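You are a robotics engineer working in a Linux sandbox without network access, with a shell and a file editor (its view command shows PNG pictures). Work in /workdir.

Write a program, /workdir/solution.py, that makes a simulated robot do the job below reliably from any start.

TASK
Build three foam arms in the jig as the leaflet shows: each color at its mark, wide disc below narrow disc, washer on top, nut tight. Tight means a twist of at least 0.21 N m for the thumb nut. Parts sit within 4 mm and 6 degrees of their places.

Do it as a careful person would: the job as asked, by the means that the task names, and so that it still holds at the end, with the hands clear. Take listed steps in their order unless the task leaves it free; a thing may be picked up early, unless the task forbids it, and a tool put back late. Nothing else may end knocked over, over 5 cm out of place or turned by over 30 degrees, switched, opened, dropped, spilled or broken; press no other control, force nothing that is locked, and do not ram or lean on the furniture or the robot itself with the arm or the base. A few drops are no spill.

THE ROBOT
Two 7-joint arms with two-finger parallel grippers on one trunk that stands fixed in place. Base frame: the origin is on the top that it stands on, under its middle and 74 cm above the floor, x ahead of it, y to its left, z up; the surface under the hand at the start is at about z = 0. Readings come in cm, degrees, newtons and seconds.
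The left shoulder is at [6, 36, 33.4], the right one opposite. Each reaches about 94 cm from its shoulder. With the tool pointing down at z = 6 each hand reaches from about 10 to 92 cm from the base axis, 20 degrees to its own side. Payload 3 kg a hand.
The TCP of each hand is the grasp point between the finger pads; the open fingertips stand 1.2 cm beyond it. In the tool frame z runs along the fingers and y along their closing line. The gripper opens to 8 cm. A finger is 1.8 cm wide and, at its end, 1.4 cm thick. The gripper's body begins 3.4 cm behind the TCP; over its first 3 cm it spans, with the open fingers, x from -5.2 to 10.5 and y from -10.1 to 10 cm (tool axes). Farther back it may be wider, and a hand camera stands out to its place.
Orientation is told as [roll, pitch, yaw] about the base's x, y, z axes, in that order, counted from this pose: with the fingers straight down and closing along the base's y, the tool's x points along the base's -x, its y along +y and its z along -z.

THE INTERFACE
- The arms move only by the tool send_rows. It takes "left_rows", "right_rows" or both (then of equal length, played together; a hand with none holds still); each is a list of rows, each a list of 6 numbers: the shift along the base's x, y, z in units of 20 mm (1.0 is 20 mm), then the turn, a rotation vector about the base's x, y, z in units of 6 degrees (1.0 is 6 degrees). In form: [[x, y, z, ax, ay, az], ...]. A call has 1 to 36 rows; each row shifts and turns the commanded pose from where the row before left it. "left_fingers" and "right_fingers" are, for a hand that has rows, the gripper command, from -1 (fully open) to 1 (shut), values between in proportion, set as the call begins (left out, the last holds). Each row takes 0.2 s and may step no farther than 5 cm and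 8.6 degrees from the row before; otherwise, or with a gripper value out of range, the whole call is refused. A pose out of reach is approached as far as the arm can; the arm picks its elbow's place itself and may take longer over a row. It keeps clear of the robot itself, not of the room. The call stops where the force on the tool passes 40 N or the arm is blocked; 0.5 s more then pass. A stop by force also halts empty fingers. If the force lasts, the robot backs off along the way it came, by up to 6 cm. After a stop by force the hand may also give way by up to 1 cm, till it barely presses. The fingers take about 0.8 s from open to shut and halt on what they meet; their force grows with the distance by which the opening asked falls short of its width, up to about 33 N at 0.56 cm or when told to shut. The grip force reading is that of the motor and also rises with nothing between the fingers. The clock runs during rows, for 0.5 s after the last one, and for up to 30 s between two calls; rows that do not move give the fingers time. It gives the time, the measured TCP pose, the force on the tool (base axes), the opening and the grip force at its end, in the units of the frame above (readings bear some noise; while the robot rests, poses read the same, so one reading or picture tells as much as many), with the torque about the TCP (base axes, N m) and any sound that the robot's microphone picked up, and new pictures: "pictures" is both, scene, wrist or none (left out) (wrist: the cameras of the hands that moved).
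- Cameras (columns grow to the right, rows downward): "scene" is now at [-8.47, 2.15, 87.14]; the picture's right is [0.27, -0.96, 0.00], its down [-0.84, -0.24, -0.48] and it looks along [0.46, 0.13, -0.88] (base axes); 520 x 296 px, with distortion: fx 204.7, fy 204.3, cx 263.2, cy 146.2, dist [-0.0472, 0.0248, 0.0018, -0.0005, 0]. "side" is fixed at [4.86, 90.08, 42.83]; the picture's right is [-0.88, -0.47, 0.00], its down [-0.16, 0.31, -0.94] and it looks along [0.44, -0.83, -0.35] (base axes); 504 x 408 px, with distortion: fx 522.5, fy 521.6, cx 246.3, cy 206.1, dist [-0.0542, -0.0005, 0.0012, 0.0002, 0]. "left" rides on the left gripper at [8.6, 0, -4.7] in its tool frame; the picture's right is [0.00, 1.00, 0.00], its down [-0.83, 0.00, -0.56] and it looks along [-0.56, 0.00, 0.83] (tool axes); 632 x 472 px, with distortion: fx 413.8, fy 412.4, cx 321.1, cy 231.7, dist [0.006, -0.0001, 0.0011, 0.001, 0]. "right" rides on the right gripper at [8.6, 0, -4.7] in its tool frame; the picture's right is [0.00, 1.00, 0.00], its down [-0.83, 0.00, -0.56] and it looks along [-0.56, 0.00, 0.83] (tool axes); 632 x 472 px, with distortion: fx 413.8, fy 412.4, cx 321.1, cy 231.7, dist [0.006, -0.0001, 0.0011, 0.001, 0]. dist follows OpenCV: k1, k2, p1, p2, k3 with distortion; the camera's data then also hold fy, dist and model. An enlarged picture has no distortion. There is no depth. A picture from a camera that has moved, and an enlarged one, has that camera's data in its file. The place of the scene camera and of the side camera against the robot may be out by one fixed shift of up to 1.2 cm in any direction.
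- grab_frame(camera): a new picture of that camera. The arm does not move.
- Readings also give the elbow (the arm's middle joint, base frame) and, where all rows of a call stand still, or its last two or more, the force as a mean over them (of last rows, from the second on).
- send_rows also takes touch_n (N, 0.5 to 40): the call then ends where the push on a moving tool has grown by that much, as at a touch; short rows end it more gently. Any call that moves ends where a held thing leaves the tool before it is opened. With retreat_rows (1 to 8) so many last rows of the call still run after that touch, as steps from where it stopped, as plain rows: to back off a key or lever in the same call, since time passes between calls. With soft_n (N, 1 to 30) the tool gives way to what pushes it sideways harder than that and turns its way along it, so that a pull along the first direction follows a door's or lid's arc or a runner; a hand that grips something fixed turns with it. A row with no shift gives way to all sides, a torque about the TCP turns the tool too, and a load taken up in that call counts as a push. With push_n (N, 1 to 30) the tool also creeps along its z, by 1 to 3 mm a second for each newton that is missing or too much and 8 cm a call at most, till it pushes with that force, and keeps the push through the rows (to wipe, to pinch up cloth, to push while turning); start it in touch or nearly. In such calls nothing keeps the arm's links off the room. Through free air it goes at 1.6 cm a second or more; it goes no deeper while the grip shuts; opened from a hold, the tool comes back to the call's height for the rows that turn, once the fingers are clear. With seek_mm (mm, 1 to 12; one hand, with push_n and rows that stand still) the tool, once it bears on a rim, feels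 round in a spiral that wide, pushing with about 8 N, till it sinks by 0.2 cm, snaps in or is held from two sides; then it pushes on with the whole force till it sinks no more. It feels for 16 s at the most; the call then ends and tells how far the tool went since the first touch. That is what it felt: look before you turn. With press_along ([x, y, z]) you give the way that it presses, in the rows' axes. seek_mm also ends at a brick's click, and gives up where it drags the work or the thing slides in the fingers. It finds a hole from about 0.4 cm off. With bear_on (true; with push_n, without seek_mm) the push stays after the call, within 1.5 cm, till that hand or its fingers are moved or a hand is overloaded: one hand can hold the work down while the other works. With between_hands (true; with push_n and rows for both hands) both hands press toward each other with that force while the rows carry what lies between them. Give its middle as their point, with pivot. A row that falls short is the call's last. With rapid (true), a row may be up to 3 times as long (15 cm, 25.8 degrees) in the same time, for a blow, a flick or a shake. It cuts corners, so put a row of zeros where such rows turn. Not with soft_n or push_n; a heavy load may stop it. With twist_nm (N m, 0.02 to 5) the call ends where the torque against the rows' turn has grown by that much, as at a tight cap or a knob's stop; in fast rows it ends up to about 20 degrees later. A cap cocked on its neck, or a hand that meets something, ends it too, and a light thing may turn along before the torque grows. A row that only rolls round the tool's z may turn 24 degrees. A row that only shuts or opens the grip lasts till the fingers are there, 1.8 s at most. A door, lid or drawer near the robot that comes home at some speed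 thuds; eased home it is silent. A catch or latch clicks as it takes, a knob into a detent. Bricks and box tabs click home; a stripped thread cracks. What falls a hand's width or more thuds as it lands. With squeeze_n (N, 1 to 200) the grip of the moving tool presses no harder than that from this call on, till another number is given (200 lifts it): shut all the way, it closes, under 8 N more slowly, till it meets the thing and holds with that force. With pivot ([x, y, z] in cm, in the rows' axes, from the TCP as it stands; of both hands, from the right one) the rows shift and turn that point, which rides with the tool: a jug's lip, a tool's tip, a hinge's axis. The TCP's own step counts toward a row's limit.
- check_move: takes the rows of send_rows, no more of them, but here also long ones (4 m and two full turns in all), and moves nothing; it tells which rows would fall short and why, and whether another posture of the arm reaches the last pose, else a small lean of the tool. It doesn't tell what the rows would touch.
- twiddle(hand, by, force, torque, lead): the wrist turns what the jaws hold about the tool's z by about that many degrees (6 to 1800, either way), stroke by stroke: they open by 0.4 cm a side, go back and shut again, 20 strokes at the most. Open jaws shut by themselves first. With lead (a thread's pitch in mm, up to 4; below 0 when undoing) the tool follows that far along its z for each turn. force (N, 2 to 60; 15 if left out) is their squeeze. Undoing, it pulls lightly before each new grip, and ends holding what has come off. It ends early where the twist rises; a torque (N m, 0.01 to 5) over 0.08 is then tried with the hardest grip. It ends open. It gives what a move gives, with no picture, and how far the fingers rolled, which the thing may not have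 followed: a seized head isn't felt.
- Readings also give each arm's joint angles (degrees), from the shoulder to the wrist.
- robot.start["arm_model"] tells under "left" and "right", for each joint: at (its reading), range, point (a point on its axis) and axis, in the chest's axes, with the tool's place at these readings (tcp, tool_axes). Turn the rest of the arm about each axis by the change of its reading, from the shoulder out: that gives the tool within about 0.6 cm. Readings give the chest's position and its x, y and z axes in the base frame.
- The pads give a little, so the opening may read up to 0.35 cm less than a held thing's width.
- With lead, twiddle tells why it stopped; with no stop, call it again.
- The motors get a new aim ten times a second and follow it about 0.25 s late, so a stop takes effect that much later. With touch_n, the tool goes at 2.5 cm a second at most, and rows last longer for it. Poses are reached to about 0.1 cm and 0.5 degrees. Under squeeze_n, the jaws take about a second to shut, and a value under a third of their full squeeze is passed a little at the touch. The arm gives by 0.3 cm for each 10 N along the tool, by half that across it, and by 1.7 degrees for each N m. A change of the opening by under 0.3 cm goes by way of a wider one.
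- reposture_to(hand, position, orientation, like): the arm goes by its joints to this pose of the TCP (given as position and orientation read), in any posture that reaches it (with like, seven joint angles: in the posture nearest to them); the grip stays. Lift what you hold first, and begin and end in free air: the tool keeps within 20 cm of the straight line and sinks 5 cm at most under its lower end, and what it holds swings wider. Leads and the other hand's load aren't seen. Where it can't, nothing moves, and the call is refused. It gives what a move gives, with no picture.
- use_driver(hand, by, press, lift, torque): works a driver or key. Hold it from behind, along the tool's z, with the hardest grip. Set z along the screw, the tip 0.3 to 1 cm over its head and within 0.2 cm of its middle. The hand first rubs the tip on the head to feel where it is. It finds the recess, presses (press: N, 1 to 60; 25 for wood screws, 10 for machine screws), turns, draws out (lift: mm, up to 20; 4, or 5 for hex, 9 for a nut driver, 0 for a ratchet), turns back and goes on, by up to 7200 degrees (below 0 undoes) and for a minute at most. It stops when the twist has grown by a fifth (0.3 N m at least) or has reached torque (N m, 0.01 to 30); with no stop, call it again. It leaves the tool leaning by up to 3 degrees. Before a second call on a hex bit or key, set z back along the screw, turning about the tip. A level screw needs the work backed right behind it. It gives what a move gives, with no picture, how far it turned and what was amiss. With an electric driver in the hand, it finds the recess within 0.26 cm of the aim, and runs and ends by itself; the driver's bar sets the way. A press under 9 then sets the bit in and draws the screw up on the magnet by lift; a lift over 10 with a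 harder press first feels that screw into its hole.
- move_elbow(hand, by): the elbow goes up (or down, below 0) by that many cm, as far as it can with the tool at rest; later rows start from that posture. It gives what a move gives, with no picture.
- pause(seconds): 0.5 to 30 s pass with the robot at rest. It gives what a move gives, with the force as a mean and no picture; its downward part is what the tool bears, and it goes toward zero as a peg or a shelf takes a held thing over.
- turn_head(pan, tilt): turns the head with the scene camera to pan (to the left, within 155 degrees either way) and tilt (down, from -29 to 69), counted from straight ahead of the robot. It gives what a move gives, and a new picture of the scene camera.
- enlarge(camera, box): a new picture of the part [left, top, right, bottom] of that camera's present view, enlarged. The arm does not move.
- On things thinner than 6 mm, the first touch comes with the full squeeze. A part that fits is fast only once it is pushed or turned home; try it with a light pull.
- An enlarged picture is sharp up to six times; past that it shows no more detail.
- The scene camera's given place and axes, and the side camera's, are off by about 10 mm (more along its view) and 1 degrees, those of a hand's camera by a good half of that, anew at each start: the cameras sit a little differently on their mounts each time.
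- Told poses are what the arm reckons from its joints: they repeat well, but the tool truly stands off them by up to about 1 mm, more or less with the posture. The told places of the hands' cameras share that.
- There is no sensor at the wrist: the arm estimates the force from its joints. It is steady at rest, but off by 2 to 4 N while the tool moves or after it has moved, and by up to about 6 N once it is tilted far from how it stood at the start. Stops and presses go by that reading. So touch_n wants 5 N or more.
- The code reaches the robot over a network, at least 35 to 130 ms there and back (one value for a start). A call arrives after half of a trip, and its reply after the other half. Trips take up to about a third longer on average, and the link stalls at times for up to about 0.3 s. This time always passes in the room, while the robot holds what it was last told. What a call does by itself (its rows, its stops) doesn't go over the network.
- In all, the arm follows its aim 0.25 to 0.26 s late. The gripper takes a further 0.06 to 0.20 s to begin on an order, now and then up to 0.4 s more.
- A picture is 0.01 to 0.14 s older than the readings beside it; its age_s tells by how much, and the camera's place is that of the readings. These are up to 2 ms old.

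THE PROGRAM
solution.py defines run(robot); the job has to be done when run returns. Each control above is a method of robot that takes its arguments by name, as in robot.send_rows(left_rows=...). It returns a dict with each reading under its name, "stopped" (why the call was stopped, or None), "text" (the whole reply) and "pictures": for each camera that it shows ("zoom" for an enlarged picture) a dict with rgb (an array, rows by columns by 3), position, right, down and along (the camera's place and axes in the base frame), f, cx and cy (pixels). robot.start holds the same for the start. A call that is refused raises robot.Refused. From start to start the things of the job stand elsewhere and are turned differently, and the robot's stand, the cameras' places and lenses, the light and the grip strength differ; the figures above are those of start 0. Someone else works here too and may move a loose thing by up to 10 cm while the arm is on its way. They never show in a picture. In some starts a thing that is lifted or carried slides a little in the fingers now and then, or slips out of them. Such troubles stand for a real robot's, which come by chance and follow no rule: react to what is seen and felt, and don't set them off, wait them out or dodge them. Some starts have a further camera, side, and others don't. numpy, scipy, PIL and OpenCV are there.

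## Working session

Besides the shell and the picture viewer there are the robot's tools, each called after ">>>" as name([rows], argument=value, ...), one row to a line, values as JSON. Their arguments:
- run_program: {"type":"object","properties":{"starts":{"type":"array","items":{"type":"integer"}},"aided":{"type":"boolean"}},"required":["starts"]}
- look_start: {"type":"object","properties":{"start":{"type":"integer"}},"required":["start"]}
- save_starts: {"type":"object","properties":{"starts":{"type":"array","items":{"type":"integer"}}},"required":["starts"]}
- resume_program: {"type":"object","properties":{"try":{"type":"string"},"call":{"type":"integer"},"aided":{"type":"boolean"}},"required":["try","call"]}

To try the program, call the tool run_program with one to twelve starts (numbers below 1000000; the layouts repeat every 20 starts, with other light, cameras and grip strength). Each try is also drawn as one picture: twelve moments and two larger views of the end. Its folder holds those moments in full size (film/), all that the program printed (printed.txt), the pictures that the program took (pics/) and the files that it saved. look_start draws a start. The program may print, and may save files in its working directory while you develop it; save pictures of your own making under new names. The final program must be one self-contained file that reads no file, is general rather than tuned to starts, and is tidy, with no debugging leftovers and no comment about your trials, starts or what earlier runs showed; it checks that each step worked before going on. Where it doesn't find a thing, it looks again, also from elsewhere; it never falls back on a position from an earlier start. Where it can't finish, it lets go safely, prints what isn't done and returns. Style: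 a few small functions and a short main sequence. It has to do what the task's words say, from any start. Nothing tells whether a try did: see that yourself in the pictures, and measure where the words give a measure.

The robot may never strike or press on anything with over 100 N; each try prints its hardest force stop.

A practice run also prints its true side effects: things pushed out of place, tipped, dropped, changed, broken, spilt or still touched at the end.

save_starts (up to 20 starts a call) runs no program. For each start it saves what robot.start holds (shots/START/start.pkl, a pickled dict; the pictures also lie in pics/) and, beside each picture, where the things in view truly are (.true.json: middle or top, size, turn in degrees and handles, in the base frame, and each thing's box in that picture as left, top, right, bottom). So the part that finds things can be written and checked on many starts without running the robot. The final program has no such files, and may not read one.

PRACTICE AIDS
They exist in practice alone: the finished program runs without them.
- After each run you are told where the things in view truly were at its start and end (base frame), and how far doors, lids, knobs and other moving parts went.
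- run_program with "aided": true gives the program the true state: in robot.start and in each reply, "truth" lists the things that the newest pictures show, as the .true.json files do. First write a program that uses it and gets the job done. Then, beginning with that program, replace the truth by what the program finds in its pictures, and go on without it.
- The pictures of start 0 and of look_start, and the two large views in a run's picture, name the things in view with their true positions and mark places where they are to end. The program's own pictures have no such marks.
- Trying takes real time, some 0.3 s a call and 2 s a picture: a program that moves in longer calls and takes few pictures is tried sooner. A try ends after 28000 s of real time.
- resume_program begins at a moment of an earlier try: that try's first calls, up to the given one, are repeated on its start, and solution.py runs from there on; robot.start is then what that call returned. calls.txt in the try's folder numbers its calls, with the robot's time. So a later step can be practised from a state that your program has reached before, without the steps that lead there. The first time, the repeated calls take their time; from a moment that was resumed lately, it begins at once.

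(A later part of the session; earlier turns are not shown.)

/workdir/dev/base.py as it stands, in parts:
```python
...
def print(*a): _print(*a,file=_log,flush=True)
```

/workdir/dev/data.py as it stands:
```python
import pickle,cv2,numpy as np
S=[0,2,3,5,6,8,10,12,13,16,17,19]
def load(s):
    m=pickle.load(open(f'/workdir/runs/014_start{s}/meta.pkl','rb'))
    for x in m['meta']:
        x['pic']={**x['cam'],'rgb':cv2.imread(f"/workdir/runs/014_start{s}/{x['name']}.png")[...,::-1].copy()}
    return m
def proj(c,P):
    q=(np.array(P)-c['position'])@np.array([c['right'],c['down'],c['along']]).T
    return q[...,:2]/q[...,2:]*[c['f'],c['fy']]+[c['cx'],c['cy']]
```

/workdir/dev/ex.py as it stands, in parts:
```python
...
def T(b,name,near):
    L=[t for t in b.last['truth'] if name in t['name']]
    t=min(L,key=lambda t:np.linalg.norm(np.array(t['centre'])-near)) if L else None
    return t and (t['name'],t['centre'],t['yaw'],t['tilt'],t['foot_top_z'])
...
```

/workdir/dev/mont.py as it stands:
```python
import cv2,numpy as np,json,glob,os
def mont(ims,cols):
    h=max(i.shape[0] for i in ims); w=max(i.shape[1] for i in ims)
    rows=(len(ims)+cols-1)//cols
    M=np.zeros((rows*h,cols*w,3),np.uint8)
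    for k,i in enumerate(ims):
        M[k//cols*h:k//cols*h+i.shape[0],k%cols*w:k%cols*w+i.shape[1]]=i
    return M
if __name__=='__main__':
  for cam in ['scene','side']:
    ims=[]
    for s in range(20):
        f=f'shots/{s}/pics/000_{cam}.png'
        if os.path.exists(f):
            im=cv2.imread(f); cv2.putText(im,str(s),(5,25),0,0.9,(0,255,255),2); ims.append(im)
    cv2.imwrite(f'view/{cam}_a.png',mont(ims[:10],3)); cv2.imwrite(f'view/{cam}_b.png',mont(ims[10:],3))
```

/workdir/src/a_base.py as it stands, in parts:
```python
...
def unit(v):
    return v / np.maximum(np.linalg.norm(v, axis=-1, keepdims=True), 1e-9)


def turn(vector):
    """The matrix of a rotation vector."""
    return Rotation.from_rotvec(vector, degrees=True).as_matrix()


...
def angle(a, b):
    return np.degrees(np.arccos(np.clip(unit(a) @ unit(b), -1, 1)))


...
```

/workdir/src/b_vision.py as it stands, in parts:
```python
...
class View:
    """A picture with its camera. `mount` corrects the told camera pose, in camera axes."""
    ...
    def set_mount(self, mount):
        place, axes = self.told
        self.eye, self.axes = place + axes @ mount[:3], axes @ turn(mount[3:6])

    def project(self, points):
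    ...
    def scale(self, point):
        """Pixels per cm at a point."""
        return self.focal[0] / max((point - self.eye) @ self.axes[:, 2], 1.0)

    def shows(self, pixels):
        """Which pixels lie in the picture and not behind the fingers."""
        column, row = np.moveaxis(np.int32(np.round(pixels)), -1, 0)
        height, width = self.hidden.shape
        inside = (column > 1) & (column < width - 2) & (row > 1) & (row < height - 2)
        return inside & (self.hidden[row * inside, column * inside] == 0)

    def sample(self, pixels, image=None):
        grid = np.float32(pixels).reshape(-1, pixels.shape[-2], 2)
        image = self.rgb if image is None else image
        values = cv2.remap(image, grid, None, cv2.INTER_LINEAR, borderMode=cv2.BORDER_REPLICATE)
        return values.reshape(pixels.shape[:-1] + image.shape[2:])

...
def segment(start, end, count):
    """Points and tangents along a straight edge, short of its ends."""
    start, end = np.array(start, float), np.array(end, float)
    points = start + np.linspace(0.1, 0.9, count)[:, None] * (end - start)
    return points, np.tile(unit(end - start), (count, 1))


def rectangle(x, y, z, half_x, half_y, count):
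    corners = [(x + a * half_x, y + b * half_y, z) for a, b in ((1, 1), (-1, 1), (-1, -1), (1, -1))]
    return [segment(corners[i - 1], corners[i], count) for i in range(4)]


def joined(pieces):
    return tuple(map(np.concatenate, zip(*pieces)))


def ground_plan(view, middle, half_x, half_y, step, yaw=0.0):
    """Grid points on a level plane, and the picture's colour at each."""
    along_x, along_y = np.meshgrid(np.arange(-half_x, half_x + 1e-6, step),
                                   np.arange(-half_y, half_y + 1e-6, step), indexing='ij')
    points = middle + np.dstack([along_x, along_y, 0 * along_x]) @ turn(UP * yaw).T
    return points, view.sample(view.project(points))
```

```bash
cd /workdir; cat > src/c_things.py <<'E'

# ---------------------------------------------------------------- the jig

@dataclass
class Jig:
    """Placed by the top of its middle socket."""
    middle: np.ndarray
    yaw: float

    def point(self, x, y, z):
        return self.middle * [1, 1, 0] + turn(UP * self.yaw) @ [x, y, z]

    def local(self, point):
        return (point - self.middle * [1, 1, 0]) @ turn(UP * self.yaw)


LABEL_X = -3.92
JIG_EDGES = joined(rectangle(-1, 0, PLATE_TOP, 4.5, 13.5, 20) + [
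    edge for y in (-SOCKET_PITCH, 0, SOCKET_PITCH)
    for edge in rectangle(0, y, SOCKET_TOP, 1.45, 1.45, 10)
    + rectangle(LABEL_X, y, PLATE_TOP, 1.02, 2.98, 10)])


def spot_jig(view):
    """The rough place of the grey plate with three labels on the board, or None."""
    step = 0.25
    x, y = np.meshgrid(np.arange(-8, 8.1, step), np.arange(-15, 15.1, step), indexing='ij')
    label = (abs(x - LABEL_X) < 1) & (abs((y + 4.5) % SOCKET_PITCH - 4.5) < 3)
    pattern = np.float32(label | (abs(x + 1) > 4.5) | (abs(y) > 13.5))
    ahead = view.eye + view.axes[:, 2] * (PLATE_TOP - view.eye[2]) / view.axes[2, 2]
    best = (0.55, None)
    for yaw in range(-40, 41, 4):
        points, rgb = ground_plan(view, ahead, 28, 36, step, yaw)
        vivid = np.minimum(np.linalg.norm(view.chroma(cv2.blur(rgb, (3, 3))), axis=2), 0.3)
        match = cv2.matchTemplate(np.float32(vivid), pattern, cv2.TM_CCOEFF_NORMED)
        row, column = np.unravel_index(match.argmax(), match.shape)
        if match.max() > best[0]:
            best = match.max(), Jig(points[row + len(x) // 2, column + len(x.T) // 2], yaw)
    return best[1]


def fit_jig(views, jig, mount, mount_spread, reaches):
    """Fits the jig's pose together with the camera's mount; also gives the worst edge share."""
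    def outline(values, view):
        view.set_mount(values[:6])
        points, tangents = (part @ turn(UP * values[9]).T for part in JIG_EDGES)
        return points + values[6:9], tangents, np.ones(len(points), bool)

    guess = np.r_[mount, jig.middle[:2], 0, jig.yaw]
    values, shares = fit(views, outline, guess, [mount_spread] * 6 + [1, 1, 0.03, 3], reaches)
    for view in views:
        view.set_mount(values[:6])
    return Jig(values[6:9], values[9]), values[:6], min(shares)


def patch_chroma(view, jig, x, y, half_x, half_y):
    rgb = ground_plan(view, jig.point(x, y, PLATE_TOP), half_x, half_y, 0.2, jig.yaw)[1]
    return np.median(view.chroma(rgb), (0, 1))


def colour_cast(view, jig):
    """The camera's colour cast, from the bluish grey of the jig's plate."""
    return view.cast + patch_chroma(view, jig, 0, 0, 3, 13) - [-0.035, 0.05]


def read_marks(view, jig):
    """For each colour, how far along the jig the socket at its label lies."""
    marks = {}
    for y in (SOCKET_PITCH, 0, -SOCKET_PITCH):
        seen = patch_chroma(view, jig, LABEL_X, y, 0.8, 2.6)
        marks[max(COLOURS, key=lambda colour: unit(np.array(CHROMA[colour])) @ seen)] = y
    return marks


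# ---------------------------------------------------------------- the loose parts

@dataclass(eq=False)
class Part:
    """A part's z runs along its hole; a spindle's runs from its foot to its tip."""
    kind: str
    centre: np.ndarray
    axes: np.ndarray
    share: float = 0.0

    @property
    def axis(self):
        return self.axes[:, 2]

    @property
    def tilt(self):
        return min(angle(self.axis, UP), angle(self.axis, -UP))

    def moved(self, shift, rotation):
        return Part(self.kind, self.centre + shift, turn(rotation) @ self.axes)

    def sections(self):
        """The part as cylinders: radius, from, to."""
        if self.kind == 'spindle':
            return SPINDLE
        radius, height = ROUND[self.kind]
        return [(radius, -height / 2, height / 2)]

    def bottom(self):
        rise = self.axis[2]
        return self.centre[2] + min(min(a * rise, b * rise) - radius * np.sqrt(abs(1 - rise ** 2))
                                    for radius, a, b in self.sections())


FOOT, SLEEVE = (0.6, -8.0, -5.2), (1.1, -5.2, 0.5)
COLLAR, THREAD = (1.55, 0.5, 0.9), (0.38, 0.9, 7.7)
SPINDLE = [FOOT, SLEEVE, COLLAR, THREAD]
CIRCLE = np.array([[np.cos(a), np.sin(a), 0] for a in np.linspace(0, 2 * np.pi, 64, endpoint=False)])


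def rim(eye, radius, z, outward, every=1):
    """The circle at one end of a cylinder about z; `outward` is the way that its face looks."""
    ring = CIRCLE[::every]
    facing = ((eye[2] - z) * outward > 0) | (ring @ eye > radius)
    return radius * ring + UP * z, ring[:, [1, 0, 2]] * [-1, 1, 0], facing


def flanks(eye, radius, low, high, count):
    """The two straight sides of a cylinder about z."""
    distance = max(np.hypot(*eye[:2]), 1e-6)
    limb = np.arccos(min(radius / distance, 1)) * np.array([-1, 1]) + np.arctan2(eye[1], eye[0])
    return [segment((x, y, low), (x, y, high), count) + (np.full(count, distance > 1.5 * radius),)
            for x, y in zip(radius * np.cos(limb), radius * np.sin(limb))]


def behind(points, eye, radius, z):
    """Which points a disc at height z hides from the eye."""
    share = (z - points[:, 2]) / (eye[2] - points[:, 2] + 1e-9)
    crossing = points[:, :2] + share[:, None] * (eye[:2] - points[:, :2])
    return (share > 1e-3) & (share < 1) & (np.linalg.norm(crossing, axis=1) < radius + 0.05)


def round_outline(kind, eye):
    radius, height = ROUND[kind]
    top = np.copysign(height / 2, eye[2])
    hole, tangents, facing = rim(eye, HOLE.get(kind, 0.45), top - np.copysign(0.1, top), top, 4)
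    hole = hole, tangents, facing & (abs(eye[2] - top) > 0.5 * np.hypot(*eye[:2]))
    return joined([rim(eye, radius, top, top), rim(eye, radius, -top, -top), hole]
                  + flanks(eye, radius, -top, top, int(3 * height)))


HOLE = {}


def spindle_outline(eye):
    points, tangents, facing = joined(
        flanks(eye, *SLEEVE, 20) + flanks(eye, *THREAD, 20)
        + [rim(eye, SLEEVE[0], SLEEVE[1], -1, 2), rim(eye, COLLAR[0], COLLAR[1], -1, 2),
           rim(eye, COLLAR[0], COLLAR[2], 1, 2), rim(eye, 0.3, 8.0, 1, 8)])
    for radius, z in ((COLLAR[0], COLLAR[1]), (COLLAR[0], COLLAR[2]), SLEEVE[:2]):
        facing &= ~behind(points, eye, radius, z)
    return points, tangents, facing


def outline_of(part, view):
    eye = (view.eye - part.centre) @ part.axes
    points, tangents, facing = (spindle_outline(eye) if part.kind == 'spindle'
                                else round_outline(part.kind, eye))
    return points @ part.axes.T + part.centre, tangents @ part.axes.T, facing


def fit_part(views, part, shifts, turns, reaches):
    """Fits a part that may shift by the given vectors and turn by the given rotation vectors."""
    shifts, turns = np.reshape(shifts, (-1, 3)), np.reshape(turns, (-1, 3))

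    def posed(values):
        return part.moved(values[:len(shifts)] @ shifts, values[len(shifts):] @ turns)

    count = len(shifts) + len(turns)
    values, shares = fit(views, lambda values, view: outline_of(posed(values), view),
                         np.zeros(count), np.ones(count), reaches)
    fitted = posed(values)
    fitted.share = min(shares)
    return fitted


def likeness(view, rgb, kind):
    """How much colours look like a kind of part, up to a constant."""
    chroma = view.chroma(rgb)

    def near(name, width):
        return np.exp(-0.5 * ((chroma - CHROMA[name]) ** 2).sum(-1) / width ** 2)

    if 'disc' in kind:
        return near(kind.split()[1], 0.25)
    light = np.log(rgb.mean(-1) + 6) * (-1 if kind == 'nut' else 1)
    return 0.6 * near('grey', 0.14) + 0.8 * light


def shifted(image, offset):
    return cv2.warpAffine(image, np.float32([[1, 0, -offset[1]], [0, 1, -offset[0]]]),
                          image.shape[::-1], borderMode=cv2.BORDER_REPLICATE)


def peaks(response, points, least, most):
    top = np.flatnonzero((response == maximum_filter(response, 13)) & (response > least))
    return top[np.argsort(-response.flat[top])][:most]


PLAN_STEP, PLAN_LEVEL = 0.2, 2.2


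def at_height(view, point, z):
    """The point on the same line of sight at another height."""
    return view.eye + (point - view.eye) * (z - view.eye[2]) / (point[2] - view.eye[2])


def round_guesses(view, points, rgb, usable, kind):
    """Places in a ground plan where a blob of the part's colour and size stands out all round."""
    radius = ROUND[kind][0]
    like = cv2.GaussianBlur(np.float32(likeness(view, rgb, kind)), (0, 0), 0.8)
    steps = np.array([shifted(like, way * 0.65 * radius / PLAN_STEP)
                      - shifted(like, way * (radius + 0.9) / PLAN_STEP) for way in CIRCLE[::4]])
    response = np.sort(steps, 0)[1:11].mean(0) * usable
    response = cv2.GaussianBlur(response, (0, 0), 2.0)
    return points.reshape(-1, 3)[peaks(response, points, 0.15, 2 if 'disc' in kind else 6)]


def looks_right(view, part):
    """Whether the part's face or side has the colour of its kind."""
    radius, height = ROUND[part.kind]
    eye = (view.eye - part.centre) @ part.axes
    ring = part.centre + (0.7 * radius * CIRCLE + UP * np.copysign(height / 3, eye[2])) @ part.axes.T
    around = part.centre + (radius + 1.0) * CIRCLE
    inner, outer = (view.sample(view.project(points)) for points in (ring, around))
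    name = part.kind.split()[1] if 'disc' in part.kind else 'grey'
    off = np.linalg.norm(np.median(view.chroma(inner), 0) - CHROMA[name])
    lighter = np.median(inner) > np.median(outer)
    return off < 0.35 if 'disc' in part.kind else off < 0.14 and lighter == (part.kind == 'washer')


def settle(part):
    """Sets a part that lies nearly flat at the height of a surface exactly onto it."""
    rest = ROUND[part.kind][1] / 2 + np.array([0, BOARD_TOP, PLATE_TOP])
    return rest[np.abs(rest - part.centre[2]).argmin()]


def resting(view, kind, point, axes, level):
    """A part on the line of sight through a point, with its lowest point at a level."""
    part = Part(kind, point, axes)
    part.centre = at_height(view, point, point[2] - part.bottom() + level)
    return part


def fit_round(view, kind, point):
    """The pose that best explains a blob: flat if that fits, else leaning or on its side."""
    level_shifts, reaches = 0.6 * np.array([X, Y]), (0.8, 0.5, 0.3, 0.15, 0.08)
    flat = [fit_part([view], resting(view, kind, point, np.eye(3), level), level_shifts, [], reaches)
            for level in (BOARD_TOP, 0.0)]
    best = max(flat, key=lambda part: part.share)
    if best.share > 0.9:
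        return best
    leans = [turn(way * 35) for way in CIRCLE[::8]] + [turn(way * 90) for way in CIRCLE[:32:8]]
    tilted = [fit_part([view], resting(view, kind, point, axes, 0.3), 0.6 * np.diag([1, 1, 0.7]),
                       15 * axes.T[:2], reaches) for axes in leans]
    other = max(tilted, key=lambda part: part.share)
    return other if other.share > best.share + 0.04 else best

E
cat > dev/v.py <<'E'
from data import *
import time,sys,glob
exec(''.join(open(f).read() for f in sorted(glob.glob('/workdir/src/[a-c]_*.py'))))
np.set_printoptions(precision=2,suppress=True,linewidth=220)
def hide(view,pose,width=8):
    p,R=pose
    for s in(-1,1):
        pts=np.array([[x,s*(width/2+y),z] for z,t in((1.4,1.7),(-3.4,4.0)) for x in(-1.2,1.2) for y in(-.2,t)])
        cv2.fillConvexPoly(view.hidden,cv2.convexHull(np.int32(view.project(pts@R.T+p))),1)
def mk(x,cal=None):
    mount,cast=cal[x['hand']] if cal else (np.zeros(6),np.zeros(2))
    v=View(x['pic'],mount,cast); hide(v,x['pose']); return v
def calibrate(m,pick=None):
    cal={}
    for h in('right','left'):
        X_=[x for x in m['meta'] if x['hand']==h and (x['tag']=='cal' or x['name']=='p01')]
        if pick: X_=[X_[i] for i in pick]
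        V=[mk(x) for x in X_]
        jig=Jig(np.array([m['jig'][0]+1,m['jig'][1],0.]),0)
        jig,mount,sh=fit_jig(V,jig,np.zeros(6),.6,[1,1,.7,.7,.4,.4,.2,.2,.1,.1,.05])
        cal[h]=mount,colour_cast(V[0],jig); cal[h+'jig']=jig,sh
    return cal
def cals():
    try: return pickle.load(open('/tmp/cals.pkl','rb'))
    except Exception:
        C={s:calibrate(load(s)) for s in S}; pickle.dump(C,open('/tmp/cals.pkl','wb')); return C
def draw(view,parts,k=1):
    im=cv2.resize(np.uint8(np.clip(view.rgb[...,::-1]*1.3,0,255)),None,fx=k,fy=k,interpolation=cv2.INTER_CUBIC)
    for p in parts:
        P,_,f=outline_of(p,view)
        for q in (view.project(P[f])+.5)*k-.5: cv2.circle(im,tuple(int(a) for a in np.round(q)),0 if k<2 else 1,(0,255,255),-1)
    return im
def kind_of(t): return 'spindle' if 'spindle' in t['name'] else t['name'].replace('foam ','').replace('thick ','').replace('thumb ','')
E
cat > dev/t4.py <<'E'
from v import *
C=cals()
for s in S:
    m=load(s); x=m['meta'][1]; v=mk(x); t=time.time(); j=spot_jig(v); dt=time.time()-t
    print(s,j.middle[:2]-m['jig']-[1,0],j.yaw,round(dt,2),read_marks(v,j),*[(C[s][h+'jig'][0].middle-[*m['jig'],0]-[1,0,0],round(float(C[s][h+'jig'][0].yaw),2),round(float(C[s][h+'jig'][1]),2),C[s][h][1]) for h in('right','left')])
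E
cd dev; python3 t4.py | sed 's/array//g'
```

```text
0 [ 0.78 -0.07] 0 0.33 {'green': 9.0, 'blue': 0, 'pink': -9.0} (([-0.04, -0.04,  0.06]), -0.19, 0.83, ([-0.01, -0.01])) (([0.05, 0.02, 0.05]), 0.0, 0.94, ([ 0.01, -0.07]))
2 [0.15 0.41] 0 0.22 {'green': 9.0, 'blue': 0, 'pink': -9.0} (([0.11, 0.06, 0.05]), -0.01, 0.88, ([ 0.01, -0.04])) (([0.01, 0.02, 0.04]), -0.22, 0.87, ([ 0.03, -0.03]))
3 [-0.43 -0.13] 0 0.24 {'green': 9.0, 'blue': 0, 'pink': -9.0} (([0.  , 0.14, 0.04]), -0.02, 0.8, ([-0.01,  0.04])) (([0.03, 0.05, 0.05]), 0.15, 0.79, ([-0.01,  0.04]))
5 [ 0.1  -0.39] 0 0.25 {'green': 9.0, 'blue': 0, 'pink': -9.0} (([-0.03,  0.04,  0.09]), 0.23, 0.91, ([ 0.04, -0.02])) (([0.  , 0.03, 0.05]), 0.31, 0.82, ([ 0.14, -0.07]))
6 [ 0.28 -0.55] 0 0.25 {'green': 9.0, 'blue': 0, 'pink': -9.0} (([-0.01,  0.01,  0.07]), -0.13, 0.94, ([ 0.08, -0.04])) (([0.01, 0.06, 0.03]), -0.23, 0.95, ([0.02, 0.  ]))
8 [-0.83  0.23] 0 0.12 {'green': 9.0, 'blue': 0, 'pink': -9.0} (([0.01, 0.03, 0.07]), -0.03, 0.92, ([ 0.04, -0.04])) (([ 0.03, -0.04,  0.04]), 0.29, 0.9, ([ 0.01, -0.01]))
10 [-0.3   1.01] 0 0.14 {'green': 9.0, 'blue': 0, 'pink': -9.0} (([-0.02,  0.12,  0.01]), 0.1, 0.64, ([0.  , 0.02])) (([ 0.02,  0.06, -0.  ]), 0.17, 0.81, ([0.01, 0.03]))
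12 [-0.01 -0.04] 0 0.12 {'green': 9.0, 'blue': 0, 'pink': -9.0} (([-0.01,  0.01,  0.1 ]), 0.15, 0.89, ([ 0.06, -0.05])) (([-0.  , -0.01,  0.02]), -0.13, 0.92, ([ 0.02, -0.01]))Traceback (most recent call last):
  File "/workdir/dev/t4.py", line 5, in <module>
    print(s,j.middle[:2]-m['jig']-[1,0],j.yaw,round(dt,2),read_marks(v,j),*[(C[s][h+'jig'][0].middle-[*m['jig'],0]-[1,0,0],round(float(C[s][h+'jig'][0].yaw),2),round(float(C[s][h+'jig'][1]),2),C[s][h][1]) for h in('right','left')])
            ^^^^^^^^
AttributeError: 'NoneType' object has no attribute 'middle'
```

```bash
cd /workdir; python3 - <<'E'
import re
s=open('src/c_things.py').read()
old=s[s.index("        points, rgb = ground_plan(view, ahead, 28, 36, step, yaw)"):s.index("        match = cv2.matchTemplate")]
new='''        points, rgb = ground_plan(view, ahead, 28, 36, step, yaw)
        chroma = view.chroma(cv2.blur(rgb, (3, 3)))
        vivid = np.clip(np.linalg.norm(chroma - np.median(chroma, (0, 1)) * 0 , axis=2), 0.15, 0.3)
'''
E
cat > dev/t4.py <<'E'
from v import *
C=cals()
ims=[]
for s in S:
    m=load(s); x=m['meta'][1]; v=mk(x); j=C[s]['rightjig'][0]
    points,rgb=ground_plan(v,j.point(0,0,2),12,20,.25)
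    c=v.chroma(cv2.blur(rgb,(3,3)))
    a=np.minimum(np.linalg.norm(c,axis=2),.3)/.3
    b=np.maximum(np.clip((c[...,0]-c[...,1]-.05)/.3,0,1),np.clip((np.linalg.norm(c,axis=2)-.3)/.3,0,1))
    ims+=[np.uint8(np.dstack([np.vstack([a,b])]*3)*255)]
from mont import mont
cv2.imwrite('../view/t.png',mont(ims,6))
E
cd dev; python3 t4.py
```

```text
(no output)
```

View /workdir/view/t.png

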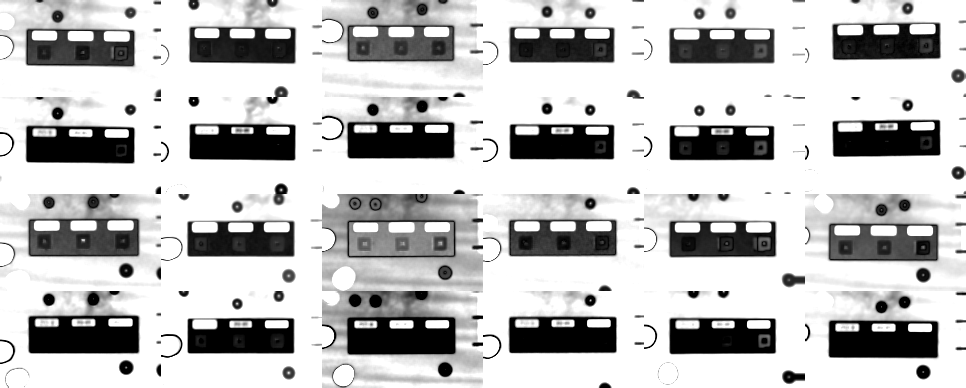

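```bash
cd /workdir; python3 - <<'E'
s=open('src/c_things.py').read()
s=s.replace('''        vivid = np.minimum(np.linalg.norm(view.chroma(cv2.blur(rgb, (3, 3))), axis=2), 0.3)
''','''        chroma = view.chroma(cv2.blur(rgb, (3, 3)))
        vivid = np.where(np.linalg.norm(chroma, axis=2) > 0.55, 0.45, chroma @ [1, -1])
''')
s+='''
def find_round(view, jig, kinds):
    """The round parts that lie loose in a picture."""
    points, rgb = ground_plan(view, view_middle(view), 26, 32, PLAN_STEP)
    usable = view.shows(view.project(points))
    found = []
    for kind in kinds:
        for point in round_guesses(view, points, rgb, usable, kind):
            part = fit_round(view, kind, point)
            found.append(part)
    return found


def view_middle(view):
    return at_height(view, view.eye + view.axes[:, 2], PLAN_LEVEL)
'''
open('src/c_things.py','w').write(s)
E
cat > dev/t5.py <<'E'
from v import *
C=cals()
tag=sys.argv[1]; good=[];bad=[];miss=[]
for s in S:
    m=load(s)
    for x in m['meta']:
        if x['tag']!=tag: continue
        v=mk(x,C[s]); t=time.time(); F=find_round(v,None,ROUND); dt=time.time()-t
        tr=[(kind_of(t),np.array(t['centre']),t['tilt']) for t in x['truth'] if kind_of(t) in ROUND]
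        hit=set()
        for p in F:
            T=[(np.linalg.norm((c-p.centre)[:2]),i) for i,(k,c,tl) in enumerate(tr) if k==p.kind]
            d,i=min(T) if T else (99,0)
            ok=looks_right(v,p)
            if d<1.5: hit.add(i); good.append((s,x['name'],p.kind,p.share,ok,p.centre-tr[i][1],p.tilt,tr[i][2]))
            else: bad.append((s,x['name'],p.kind,round(p.share,2),ok,p.centre,round(p.tilt)))
        for i,(k,c,tl) in enumerate(tr):
            if i not in hit and v.shows(v.project(c+(ROUND[k][0]+.3)*CIRCLE)).all(): miss.append((s,x['name'],k,c,tl))
print('n',len(good),len(bad),'dt',dt)
E=np.array([g[5] for g in good]); print('err mean',E.mean(0),'std',E.std(0),'share pct',np.percentile([g[3] for g in good],[1,5,25,50]))
for g in good:
    if g[3]<.7 or not g[4] or np.abs(g[5]).max()>.45 or abs(g[6]-g[7])>8: print('weak',g[:3],round(g[3],2),g[4],g[5],round(g[6]),g[7])
for b in bad:
    if b[3]>.55 and b[4]: print('false',*b)
for b in miss: print('miss',*b)
E
cd dev; time python3 t5.py over
```

```text
n 263 422 dt 2.230879306793213
err mean [ 0.02  0.03 -0.02] std [0.14 0.14 0.15] share pct [0.63 0.69 0.79 0.91]
weak (0, 'p00', 'nut') 0.71 False [ 0.47 -0.04 -0.14] 35 0
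weak (0, 'p01', 'washer') 0.65 True [0.08 0.08 0.2 ] 85 0
weak (0, 'p01', 'nut') 0.94 True [-0.28 -0.09 -0.21] 14 0
weak (0, 'p14', 'washer') 0.83 True [0.13 0.09 0.19] 20 0
weak (0, 'p14', 'washer') 0.9 True [0.17 0.02 0.19] 22 0
weak (0, 'p14', 'nut') 0.9 True [-0.09 -0.18 -0.23] 13 0
weak (2, 'p00', 'nut') 0.57 False [ 0.48  0.16 -0.24] 39 0
weak (2, 'p01', 'washer') 0.63 True [0.24 0.11 0.26] 75 0
weak (2, 'p01', 'washer') 0.92 True [0.14 0.09 0.27] 21 0
weak (2, 'p12', 'washer') 0.84 True [-0.04 -0.39 -0.19] 28 0
weak (2, 'p12', 'washer') 0.7 True [-0.02 -0.05  0.33] 27 0
weak (3, 'p00', 'nut') 0.7 True [ 0.06  0.21 -0.  ] 0 0
weak (3, 'p00', 'nut') 0.69 True [ 0.56  0.22 -0.12] 35 0
weak (3, 'p01', 'washer') 0.68 True [ 0.19  0.52 -0.15] 32 0
weak (3, 'p01', 'washer') 0.85 True [ 0.19  0.39 -0.15] 28 0
weak (3, 'p01', 'nut') 0.87 True [-0.13 -0.01 -0.13] 15 0
weak (3, 'p01', 'nut') 0.9 True [-0.11  0.23 -0.12] 11 0
weak (3, 'p14', 'washer') 0.8 True [ 0.1  -0.02  0.12] 21 0
weak (3, 'p14', 'washer') 0.74 True [0.1  0.1  0.12] 28 0
weak (3, 'p14', 'washer') 0.89 True [ 0.19 -0.12 -0.13] 27 0
weak (5, 'p00', 'narrow pink disc') 1.0 True [-0.22  0.38 -0.31] 15 0
weak (5, 'p00', 'nut') 0.8 False [ 0.18 -0.13  0.02] 41 0
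weak (5, 'p01', 'washer') 0.63 True [-0.05  0.28 -0.07] 9 0
weak (5, 'p01', 'washer') 0.88 True [0.1  0.52 0.01] 31 0
weak (5, 'p01', 'nut') 0.9 True [-0.18  0.27 -0.2 ] 17 0
weak (5, 'p01', 'nut') 0.67 True [ 0.31 -0.01 -0.11] 20 0
weak (5, 'p14', 'washer') 0.82 True [0.09 0.12 0.07] 37 0
weak (5, 'p14', 'washer') 0.94 True [0.15 0.14 0.2 ] 22 0
weak (5, 'p14', 'washer') 0.85 True [ 0.25  0.22 -0.14] 28 0
weak (6, 'p00', 'wide green disc') 0.97 True [-0.31  0.18 -0.09] 14 0
weak (6, 'p01', 'washer') 0.84 True [0.29 0.13 0.  ] 29 0
weak (6, 'p01', 'nut') 0.91 True [-0.27  0.26 -0.28] 19 0
weak (6, 'p01', 'nut') 0.89 True [-0.13  0.18 -0.14] 12 0
weak (6, 'p01', 'nut') 0.92 True [-0.11 -0.06  0.01] 9 0
weak (6, 'p14', 'washer') 0.9 True [ 0.09 -0.22  0.08] 22 0
weak (6, 'p14', 'washer') 0.85 True [ 0.12 -0.28 -0.09] 26 0
weak (6, 'p14', 'washer') 0.9 True [ 0.09 -0.    0.29] 23 0
weak (8, 'p00', 'wide green disc') 1.0 True [-0.09  0.13 -0.05] 11 0
weak (8, 'p00', 'nut') 0.78 False [ 0.41 -0.15  0.01] 43 0
weak (8, 'p01', 'washer') 0.72 True [ 0.14  0.39 -0.22] 30 0
weak (8, 'p01', 'nut') 0.96 True [-0.17  0.23 -0.19] 16 0
weak (8, 'p01', 'nut') 0.94 True [-0.19 -0.11 -0.16] 15 0
weak (8, 'p15', 'washer') 0.87 True [ 0.01 -0.02  0.21] 21 0
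weak (8, 'p15', 'washer') 0.89 True [0.07 0.   0.18] 22 0
weak (8, 'p15', 'washer') 0.86 True [-0.39 -0.    1.09] 28 0
weak (8, 'p15', 'nut') 0.71 True [ 0.47  0.13 -0.01] 41 0
weak (10, 'p00', 'nut') 0.76 False [ 0.34 -0.13  0.03] 42 0
weak (10, 'p01', 'washer') 0.82 True [0.01 0.21 0.08] 32 0
weak (10, 'p01', 'washer') 0.81 True [ 0.09  0.39 -0.18] 28 0
weak (10, 'p14', 'washer') 0.85 True [-0.01 -0.14 -0.17] 26 0
weak (10, 'p14', 'washer') 0.86 True [0.01 0.07 0.18] 26 0
weak (10, 'p14', 'nut') 0.69 True [ 0.03  0.05 -0.  ] 0 0
weak (12, 'p00', 'nut') 0.82 True [-0.24  0.14 -0.22] 13 0
weak (12, 'p00', 'nut') 0.71 True [ 0.36  0.05 -0.12] 35 0
weak (12, 'p01', 'narrow green disc') 0.97 True [ 0.45 -0.74 -1.25] 0 0
weak (12, 'p01', 'washer') 0.87 True [ 0.12  0.26 -0.13] 30 0
weak (12, 'p01', 'washer') 0.86 True [-0.02  0.15  0.22] 19 0
weak (12, 'p01', 'washer') 0.63 True [-0.03  0.17  0.26] 88 0
weak (12, 'p01', 'nut') 0.68 True [-0.   -0.05 -0.  ] 0 0
weak (12, 'p01', 'nut') 0.62 True [ 0.28 -0.02 -0.25] 18 0
weak (12, 'p01', 'nut') 0.88 True [-0.18  0.07 -0.08] 11 0
weak (12, 'p13', 'washer') 0.69 True [ 0.12 -0.3  -0.14] 31 0
weak (12, 'p13', 'washer') 0.88 True [ 0.01 -0.18  0.2 ] 19 0
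weak (12, 'p13', 'washer') 0.81 True [ 0.14 -0.17  0.13] 20 0
weak (13, 'p01', 'washer') 0.92 True [ 0.13  0.12 -0.04] 25 0
weak (13, 'p01', 'nut') 0.91 True [-0.18 -0.24 -0.24] 16 0
weak (13, 'p01', 'nut') 0.93 True [-0.23  0.23 -0.27] 17 0
weak (13, 'p01', 'nut') 0.93 True [-0.14 -0.1  -0.02] 10 0
weak (13, 'p14', 'washer') 0.89 True [-0.04 -0.32  0.14] 22 0
weak (13, 'p14', 'washer') 0.99 True [ 0.12 -0.22  0.33] 24 0
weak (13, 'p14', 'nut') 0.69 False [ 0.27 -0.11 -0.2 ] 37 0
weak (16, 'p00', 'nut') 0.73 False [ 0.17 -0.34  0.03] 40 0
weak (16, 'p01', 'washer') 0.63 True [-0.01  0.24  0.21] 85 0
weak (16, 'p01', 'washer') 0.83 True [ 0.11  0.32 -0.1 ] 28 0
weak (16, 'p01', 'nut') 0.9 True [-0.14  0.24 -0.26] 17 0
weak (16, 'p14', 'washer') 0.68 True [-0.03  0.09  0.19] 24 0
weak (16, 'p14', 'washer') 0.79 True [-0.07  0.17  0.11] 25 0
weak (16, 'p14', 'washer') 0.87 True [ 0.16 -0.05 -0.12] 27 0
weak (17, 'p00', 'wide pink disc') 1.0 True [0.07 0.18 0.1 ] 12 0
weak (17, 'p01', 'narrow blue disc') 0.78 True [0.01 0.15 0.17] 32 0
weak (17, 'p01', 'washer') 0.64 True [0.11 0.36 0.33] 74 0
weak (17, 'p01', 'nut') 0.92 True [-0.21  0.15 -0.19] 15 0
weak (17, 'p15', 'washer') 0.89 True [0.08 0.05 0.12] 23 0
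weak (17, 'p15', 'washer') 0.86 True [ 0.09 -0.14  0.24] 20 0
weak (17, 'p15', 'washer') 0.83 True [ 0.2   0.12 -0.11] 27 0
weak (17, 'p15', 'nut') 0.87 True [-0.25 -0.4  -0.35] 23 0
weak (19, 'p00', 'nut') 0.78 True [ 0.22 -0.01 -0.19] 15 0
weak (19, 'p01', 'washer') 0.92 True [0.09 0.08 0.05] 24 0
weak (19, 'p01', 'nut') 0.92 True [-0.3  -0.15 -0.34] 17 0
weak (19, 'p16', 'washer') 0.89 True [ 0.08 -0.13  0.06] 23 0
weak (19, 'p16', 'washer') 0.9 True [0.09 0.18 0.07] 25 0
false 0 p00 nut 0.67 True [31.82 -2.72  1.75] 72
false 0 p01 narrow green disc 0.58 True [ 26.68 -23.24   2.88] 36
false 0 p01 nut 0.59 True [37.58 30.12  1.67] 78
false 0 p14 narrow blue disc 0.87 True [31.92  9.46  2.3 ] 88
false 0 p14 narrow pink disc 0.83 True [31.9   0.18  2.06] 88
false 0 p14 washer 0.65 True [36.48 39.45  1.8 ] 88
false 0 p14 nut 0.63 True [38.37  9.88  1.7 ] 87
false 2 p01 wide pink disc 0.78 True [26.93 -9.12  2.44] 83
false 2 p01 nut 0.72 True [61.78  4.13  1.74] 75
false 2 p12 narrow green disc 0.64 True [26.79  9.01  2.62] 80
false 3 p00 nut 0.7 True [ 38.09 -35.37   1.68] 77
false 3 p14 washer 0.66 True [36.42 28.91  1.8 ] 88
false 3 p14 nut 0.57 True [38.72  0.13  1.7 ] 78
false 3 p14 nut 0.58 True [38.74  9.06  1.75] 81
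false 5 p00 nut 0.68 True [31.05  0.8   1.66] 87
false 5 p00 nut 0.76 True [31.78 -7.69  1.73] 76
false 5 p14 narrow blue disc 0.83 True [31.99  4.62  2.19] 88
false 5 p14 washer 0.66 True [36.4  34.23  1.8 ] 87
false 6 p00 nut 0.74 True [31.85 -7.64  1.7 ] 77
false 6 p14 narrow blue disc 0.82 True [31.77  4.64  2.3 ] 87
false 6 p14 narrow pink disc 0.63 True [31.74 -2.55  2.08] 86
false 6 p14 washer 0.67 True [36.48 34.09  1.81] 89
false 6 p14 nut 0.63 True [38.63 14.02  1.78] 78
false 8 p00 nut 0.7 True [31.91 -7.75  1.71] 76
false 8 p00 nut 0.69 True [ 35.   -30.59   1.65] 83
false 8 p01 narrow green disc 0.58 True [ 26.97 -23.12   2.87] 36
false 8 p01 wide pink disc 0.81 True [31.81 -3.66  2.5 ] 88
false 8 p15 narrow green disc 0.88 True [31.89 13.89  2.57] 88
false 8 p15 narrow blue disc 0.84 True [31.93  4.66  2.27] 88
false 8 p15 washer 0.67 True [36.43 34.22  1.79] 88
false 8 p15 washer 0.56 True [36.71 30.05  1.78] 88
false 10 p01 wide pink disc 0.76 True [26.89 -9.27  2.5 ] 83
false 10 p01 nut 0.73 True [61.5   1.49  1.75] 75
false 10 p14 narrow green disc 0.61 True [26.9   9.17  2.63] 80
false 12 p01 wide pink disc 0.84 True [ 31.85 -14.22   2.52] 90
false 12 p13 nut 0.73 True [37.46 16.71  1.69] 87
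false 13 p00 nut 0.57 True [38.62 -4.13  1.75] 80
false 13 p14 narrow blue disc 0.82 True [31.7   4.49  2.21] 87
false 13 p14 washer 0.59 True [36.79 29.89  1.78] 88
false 16 p00 nut 0.7 True [ 27.41 -30.67   1.68] 83
false 16 p00 nut 0.65 True [38.68 -3.94  1.74] 85
false 16 p00 nut 0.58 True [ 38.99 -30.62   1.63] 83
false 16 p01 wide green disc 0.56 True [ 47.66 -18.17   3.15] 47
false 16 p01 nut 0.65 True [57.94 -4.93  1.67] 45
false 16 p14 narrow blue disc 0.83 True [31.95  4.67  2.27] 87
false 16 p14 washer 0.66 True [36.27 34.33  1.81] 88
false 16 p14 nut 0.61 True [38.72 14.08  1.76] 81
false 17 p00 nut 0.66 True [31.85  2.29  1.71] 67
false 17 p00 nut 0.58 True [ 36.13 -21.62   1.71] 87
false 17 p01 washer 0.69 True [59.06  5.86  1.76] 87
false 17 p15 wide pink disc 0.8 True [31.86  5.94  2.52] 88
false 17 p15 narrow pink disc 0.84 True [31.82  5.08  2.1 ] 87
false 17 p15 washer 0.66 True [36.42 44.59  1.8 ] 88
false 17 p15 nut 0.59 True [38.67  5.72  1.68] 79
false 17 p15 nut 0.63 True [38.7  14.82  1.76] 80
false 19 p00 nut 0.73 True [31.71 -7.81  1.73] 76
false 19 p01 narrow pink disc 0.6 True [ 39.14 -25.49   2.08] 27
false 19 p01 washer 0.58 True [36.16 -4.39  1.96] 82
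false 19 p01 nut 0.63 True [57.12 -2.17  1.72] 45
false 19 p16 narrow blue disc 0.82 True [31.93  4.65  2.24] 88
false 19 p16 washer 0.65 True [36.43 34.25  1.81] 88
miss 0 p14 washer [55.  42.7  0.4] 0
miss 10 p14 washer [38.3 35.4  1.4] 45
miss 13 p14 washer [55.9 31.6  0.4] 0
miss 19 p16 washer [52.4 29.7  1.4] 44
real	1m34.103s
user	1m28.849s
sys	0m0.174s
```

```bash
cd /workdir; cat > dev/t6.py <<'E'
from v import *
from mont import mont
C=cals(); ims=[]
def crop(v,p,n=200):
    c=v.project(p.centre); r=(ROUND[p.kind][0]+1)*v.scale(p.centre); k=n/2/r
    M=np.array([[k,0,n/2-k*c[0]],[0,k,n/2-k*c[1]]])
    im=cv2.warpAffine(v.rgb[...,::-1],M,(n,n),flags=cv2.INTER_CUBIC); im=np.uint8(np.clip(im*120/np.median(im),0,255))
    im2=im.copy(); P,_,f=outline_of(p,v)
    for q in v.project(P[f])@M[:,:2].T+M[:,2]: cv2.circle(im2,tuple(int(a) for a in np.round(q)),0,(0,255,255),-1)
    return np.vstack([im,im2])
if __name__=='__main__':
  for kind in('washer','nut'):
    for s,tag in[(3,'over'),(3,'hover'),(2,'hover')]:
        m=load(s); n=0
        for x in m['meta']:
            if x['tag']!=tag: continue
            v=mk(x,C[s])
            for t in x['truth']:
                if kind_of(t)==kind and n<3 and v.shows(v.project(np.array(t['centre'])+2*CIRCLE)).all() and (tag=='over' or kind_of(x['what'])==kind):
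                    p=fit_part([v],Part(kind,np.array(t['centre']),np.eye(3)),[.3*X,.3*Y],[],(.3,.15,.08)); ims.append(crop(v,p)); n+=1
  cv2.imwrite('../view/t.png',mont(ims,9))
E
cd dev; python3 t6.py
```

```text
(no output)
```

View /workdir/view/t.png

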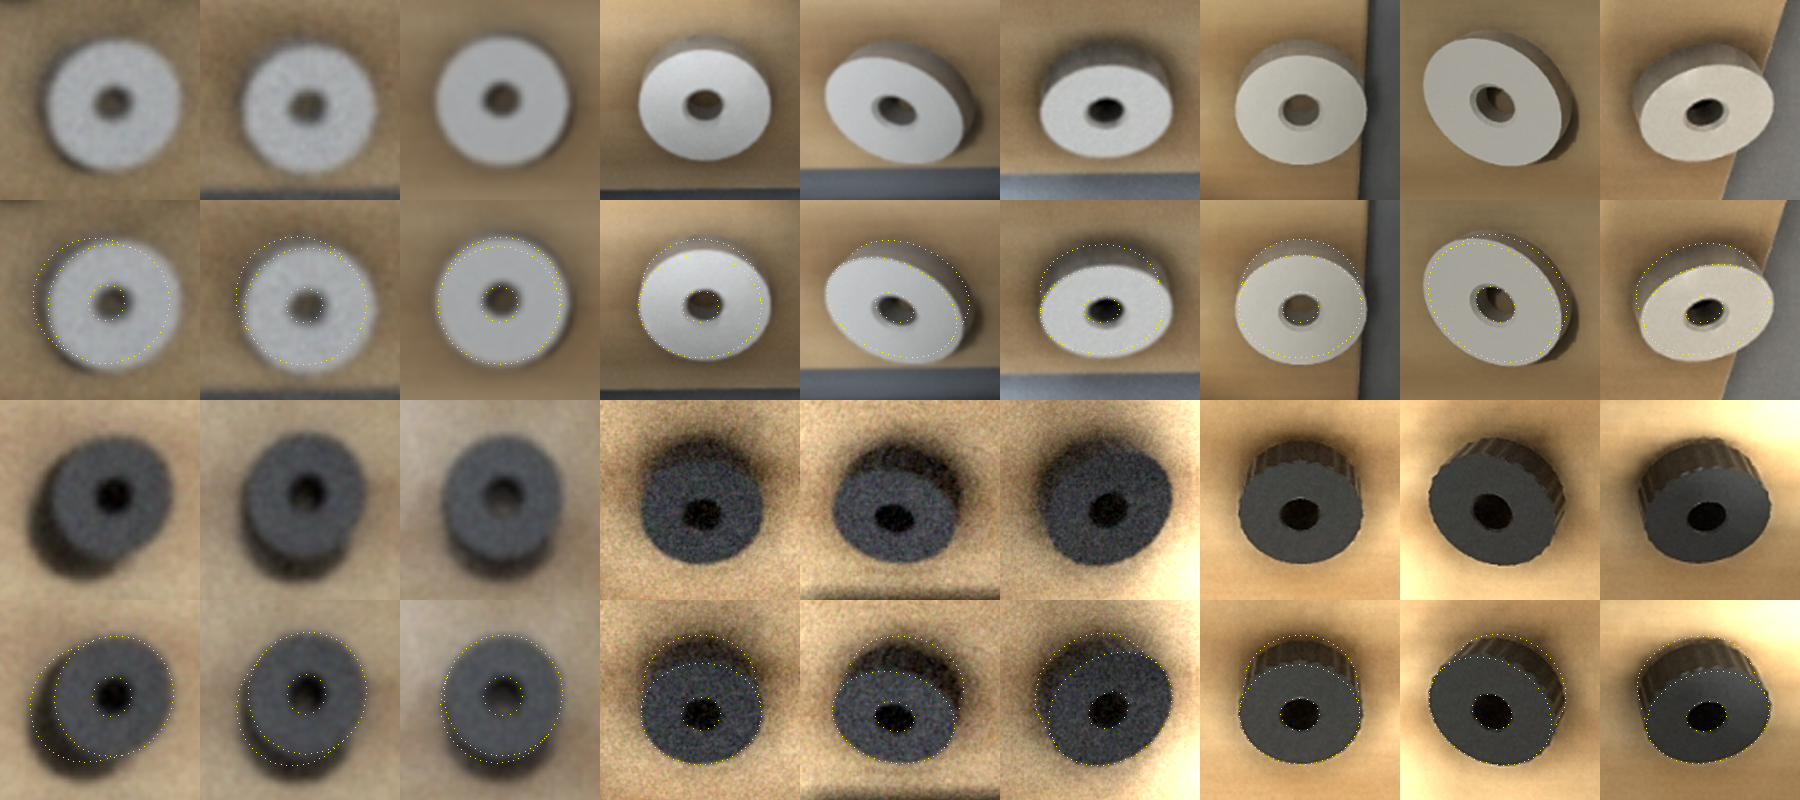

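```bash
cd /workdir; cat > dev/t7.py <<'E'
from v import *
import json
for s in range(20):
    T={}
    for f in glob.glob(f'../shots/{s}/**/*.true.json',recursive=True):
        d=json.load(open(f)); d=d if isinstance(d,list) else d.get('things',d)
        for t in d: T[(t['name'],tuple(t['centre']))]=t
    T=list(T.values()); sp=sorted(t['centre'] for t in T if 'spindle' in t['name']); j=np.array([sp[-1][0]-2,sp[-1][1]-25,0])
    L=[t for t in T if 'leaf' in t['name']][0]
    far=[(kind_of(t)[:8],*np.round(np.array(t['centre'])-j,1).tolist(),t['tilt']) for t in T if kind_of(t) in ROUND and t['centre'][0]-j[0]>14.5]
    print(s,j[:2],'leaf',np.array(L['centre'])-j,L['yaw'],far)
pass
# easel lean from side edges
C=cals()
for s in [2,3,10,12,13]:
    m=load(s); L=[t for t in m['truth'] if 'leaf' in t['name']][0]
    V=[mk(x,C[s]) for x in m['meta'] if x['tag']=='over' or (x['tag']=='hover')]
    def outline(v,view):
        x0,z0,lean,half,y,yaw=v; d=np.array([np.sin(np.radians(lean)),0,np.cos(np.radians(lean))])*25
        a=np.array([0,-half,z0]); b=np.array([0,half,z0]); R=turn(UP*yaw)
        p,t=joined([segment(a,a+d,40),segment(b,b+d,40),segment(a,b,40)])
        return p@R.T+[x0,y,0],t@R.T,np.ones(len(p),bool)
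    v,sh=fit(V,outline,[L['centre'][0]-9.6,0.3,33,21,L['centre'][1],L['yaw']+90],[.5,.3,5,.2,.2,.5],(1.5,1,.7,.4,.3,.2,.1))
    print(s,v-[L['centre'][0],0,0,0,L['centre'][1],L['yaw']+90],np.round(sh,1))
E
cd dev; python3 t7.py
```

```text
0 [35. 10.] leaf [28.   0.  13.3] -90.0 [('washer', 20.0, 32.7, 0.4, 0)]
1 [35.  5.] leaf [28.2  0.7 13.3] -89.0 []
2 [30.  0.] leaf [28.2  2.3 13.3] -91.0 []
3 [35.  0.] leaf [28.7 -2.  13.3] -90.0 []
4 [30.  0.] leaf [28.   0.  13.3] -90.0 [('washer', 14.8, 31.4, 1.6, 0), ('washer', 14.6, 15.2, 1.6, 0)]
5 [35.  5.] leaf [28.4 -0.1 13.3] -89.0 [('washer', 16.5, 30.9, 1.6, 0)]
6 [35.  5.] leaf [28.4  4.5 13.3] -89.0 []
7 [35.  5.] leaf [28.6 -1.1 13.3] -91.0 []
8 [35.  5.] leaf [28.   0.  13.3] -90.0 [('washer', 20.1, 25.9, 0.4, 0), ('narrow b', 16.6, -30.2, 2.5, 0), ('washer', 14.8, 20.6, 1.6, 0)]
9 [35.  5.] leaf [28.9  0.8 13.3] -90.0 [('washer', 16.8, 33.5, 1.6, 0), ('narrow b', 15.9, -30.4, 2.5, 0), ('washer', 14.8, 24.4, 1.6, 0)]
10 [30.  0.] leaf [28.   0.  13.3] -90.0 [('narrow b', 16.2, -32.5, 2.5, 0)]
11 [35.  5.] leaf [28.   0.  13.3] -90.0 [('narrow b', 14.8, -34.5, 2.5, 0), ('washer', 20.5, 29.6, 0.4, 0)]
12 [35. -5.] leaf [28.   0.  13.3] -90.0 []
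13 [35.  5.] leaf [28.   0.  13.3] -90.0 [('washer', 20.9, 26.6, 0.4, 0), ('narrow b', 15.6, -33.0, 2.5, 0)]
14 [35.  5.] leaf [28.   0.  13.3] -90.0 [('washer', 15.2, 22.9, 1.6, 0)]
15 [35.  5.] leaf [28.6  1.7 13.3] -91.0 [('washer', 21.3, 29.6, 0.4, 0)]
16 [35.  5.] leaf [28.6 -2.7 13.3] -90.0 []
17 [35. 15.] leaf [28.   0.  13.3] -90.0 [('narrow b', 16.3, -28.3, 2.5, 0)]
18 [35.  0.] leaf [28.   0.  13.3] -90.0 []
19 [35.  5.] leaf [28.   0.  13.3] -90.0 [('washer', 17.4, 24.7, 1.4, 44)]
2 [-9.42  0.35 27.76 20.92  0.06  0.13] [0.9 1.  0.7 0.  0.  0.  0.5 0.  1.  1. ]
3 [-9.46  0.44 30.04 20.99  0.1   0.35] [1.  1.  1.  1.  0.  0.  0.  0.  1.  1.  0.9 1. ]
10 [-9.65  0.53 31.64 20.98  0.1   0.07] [1.  1.  0.9 1.  0.  0.  0.  0.  1.  1.  1.  1. ]
12 [-9.7   0.65 30.25 20.97 -0.02  0.01] [1.  1.  0.9 0.8 0.  0.  0.  1.  0.  1.  1. ]
13 [-9.66  0.57 31.4  20.95 -0.12 -0.02] [1.  1.  0.9 1.  0.  0.  0.  0.  1.  0.9 0.9 0.6]
```

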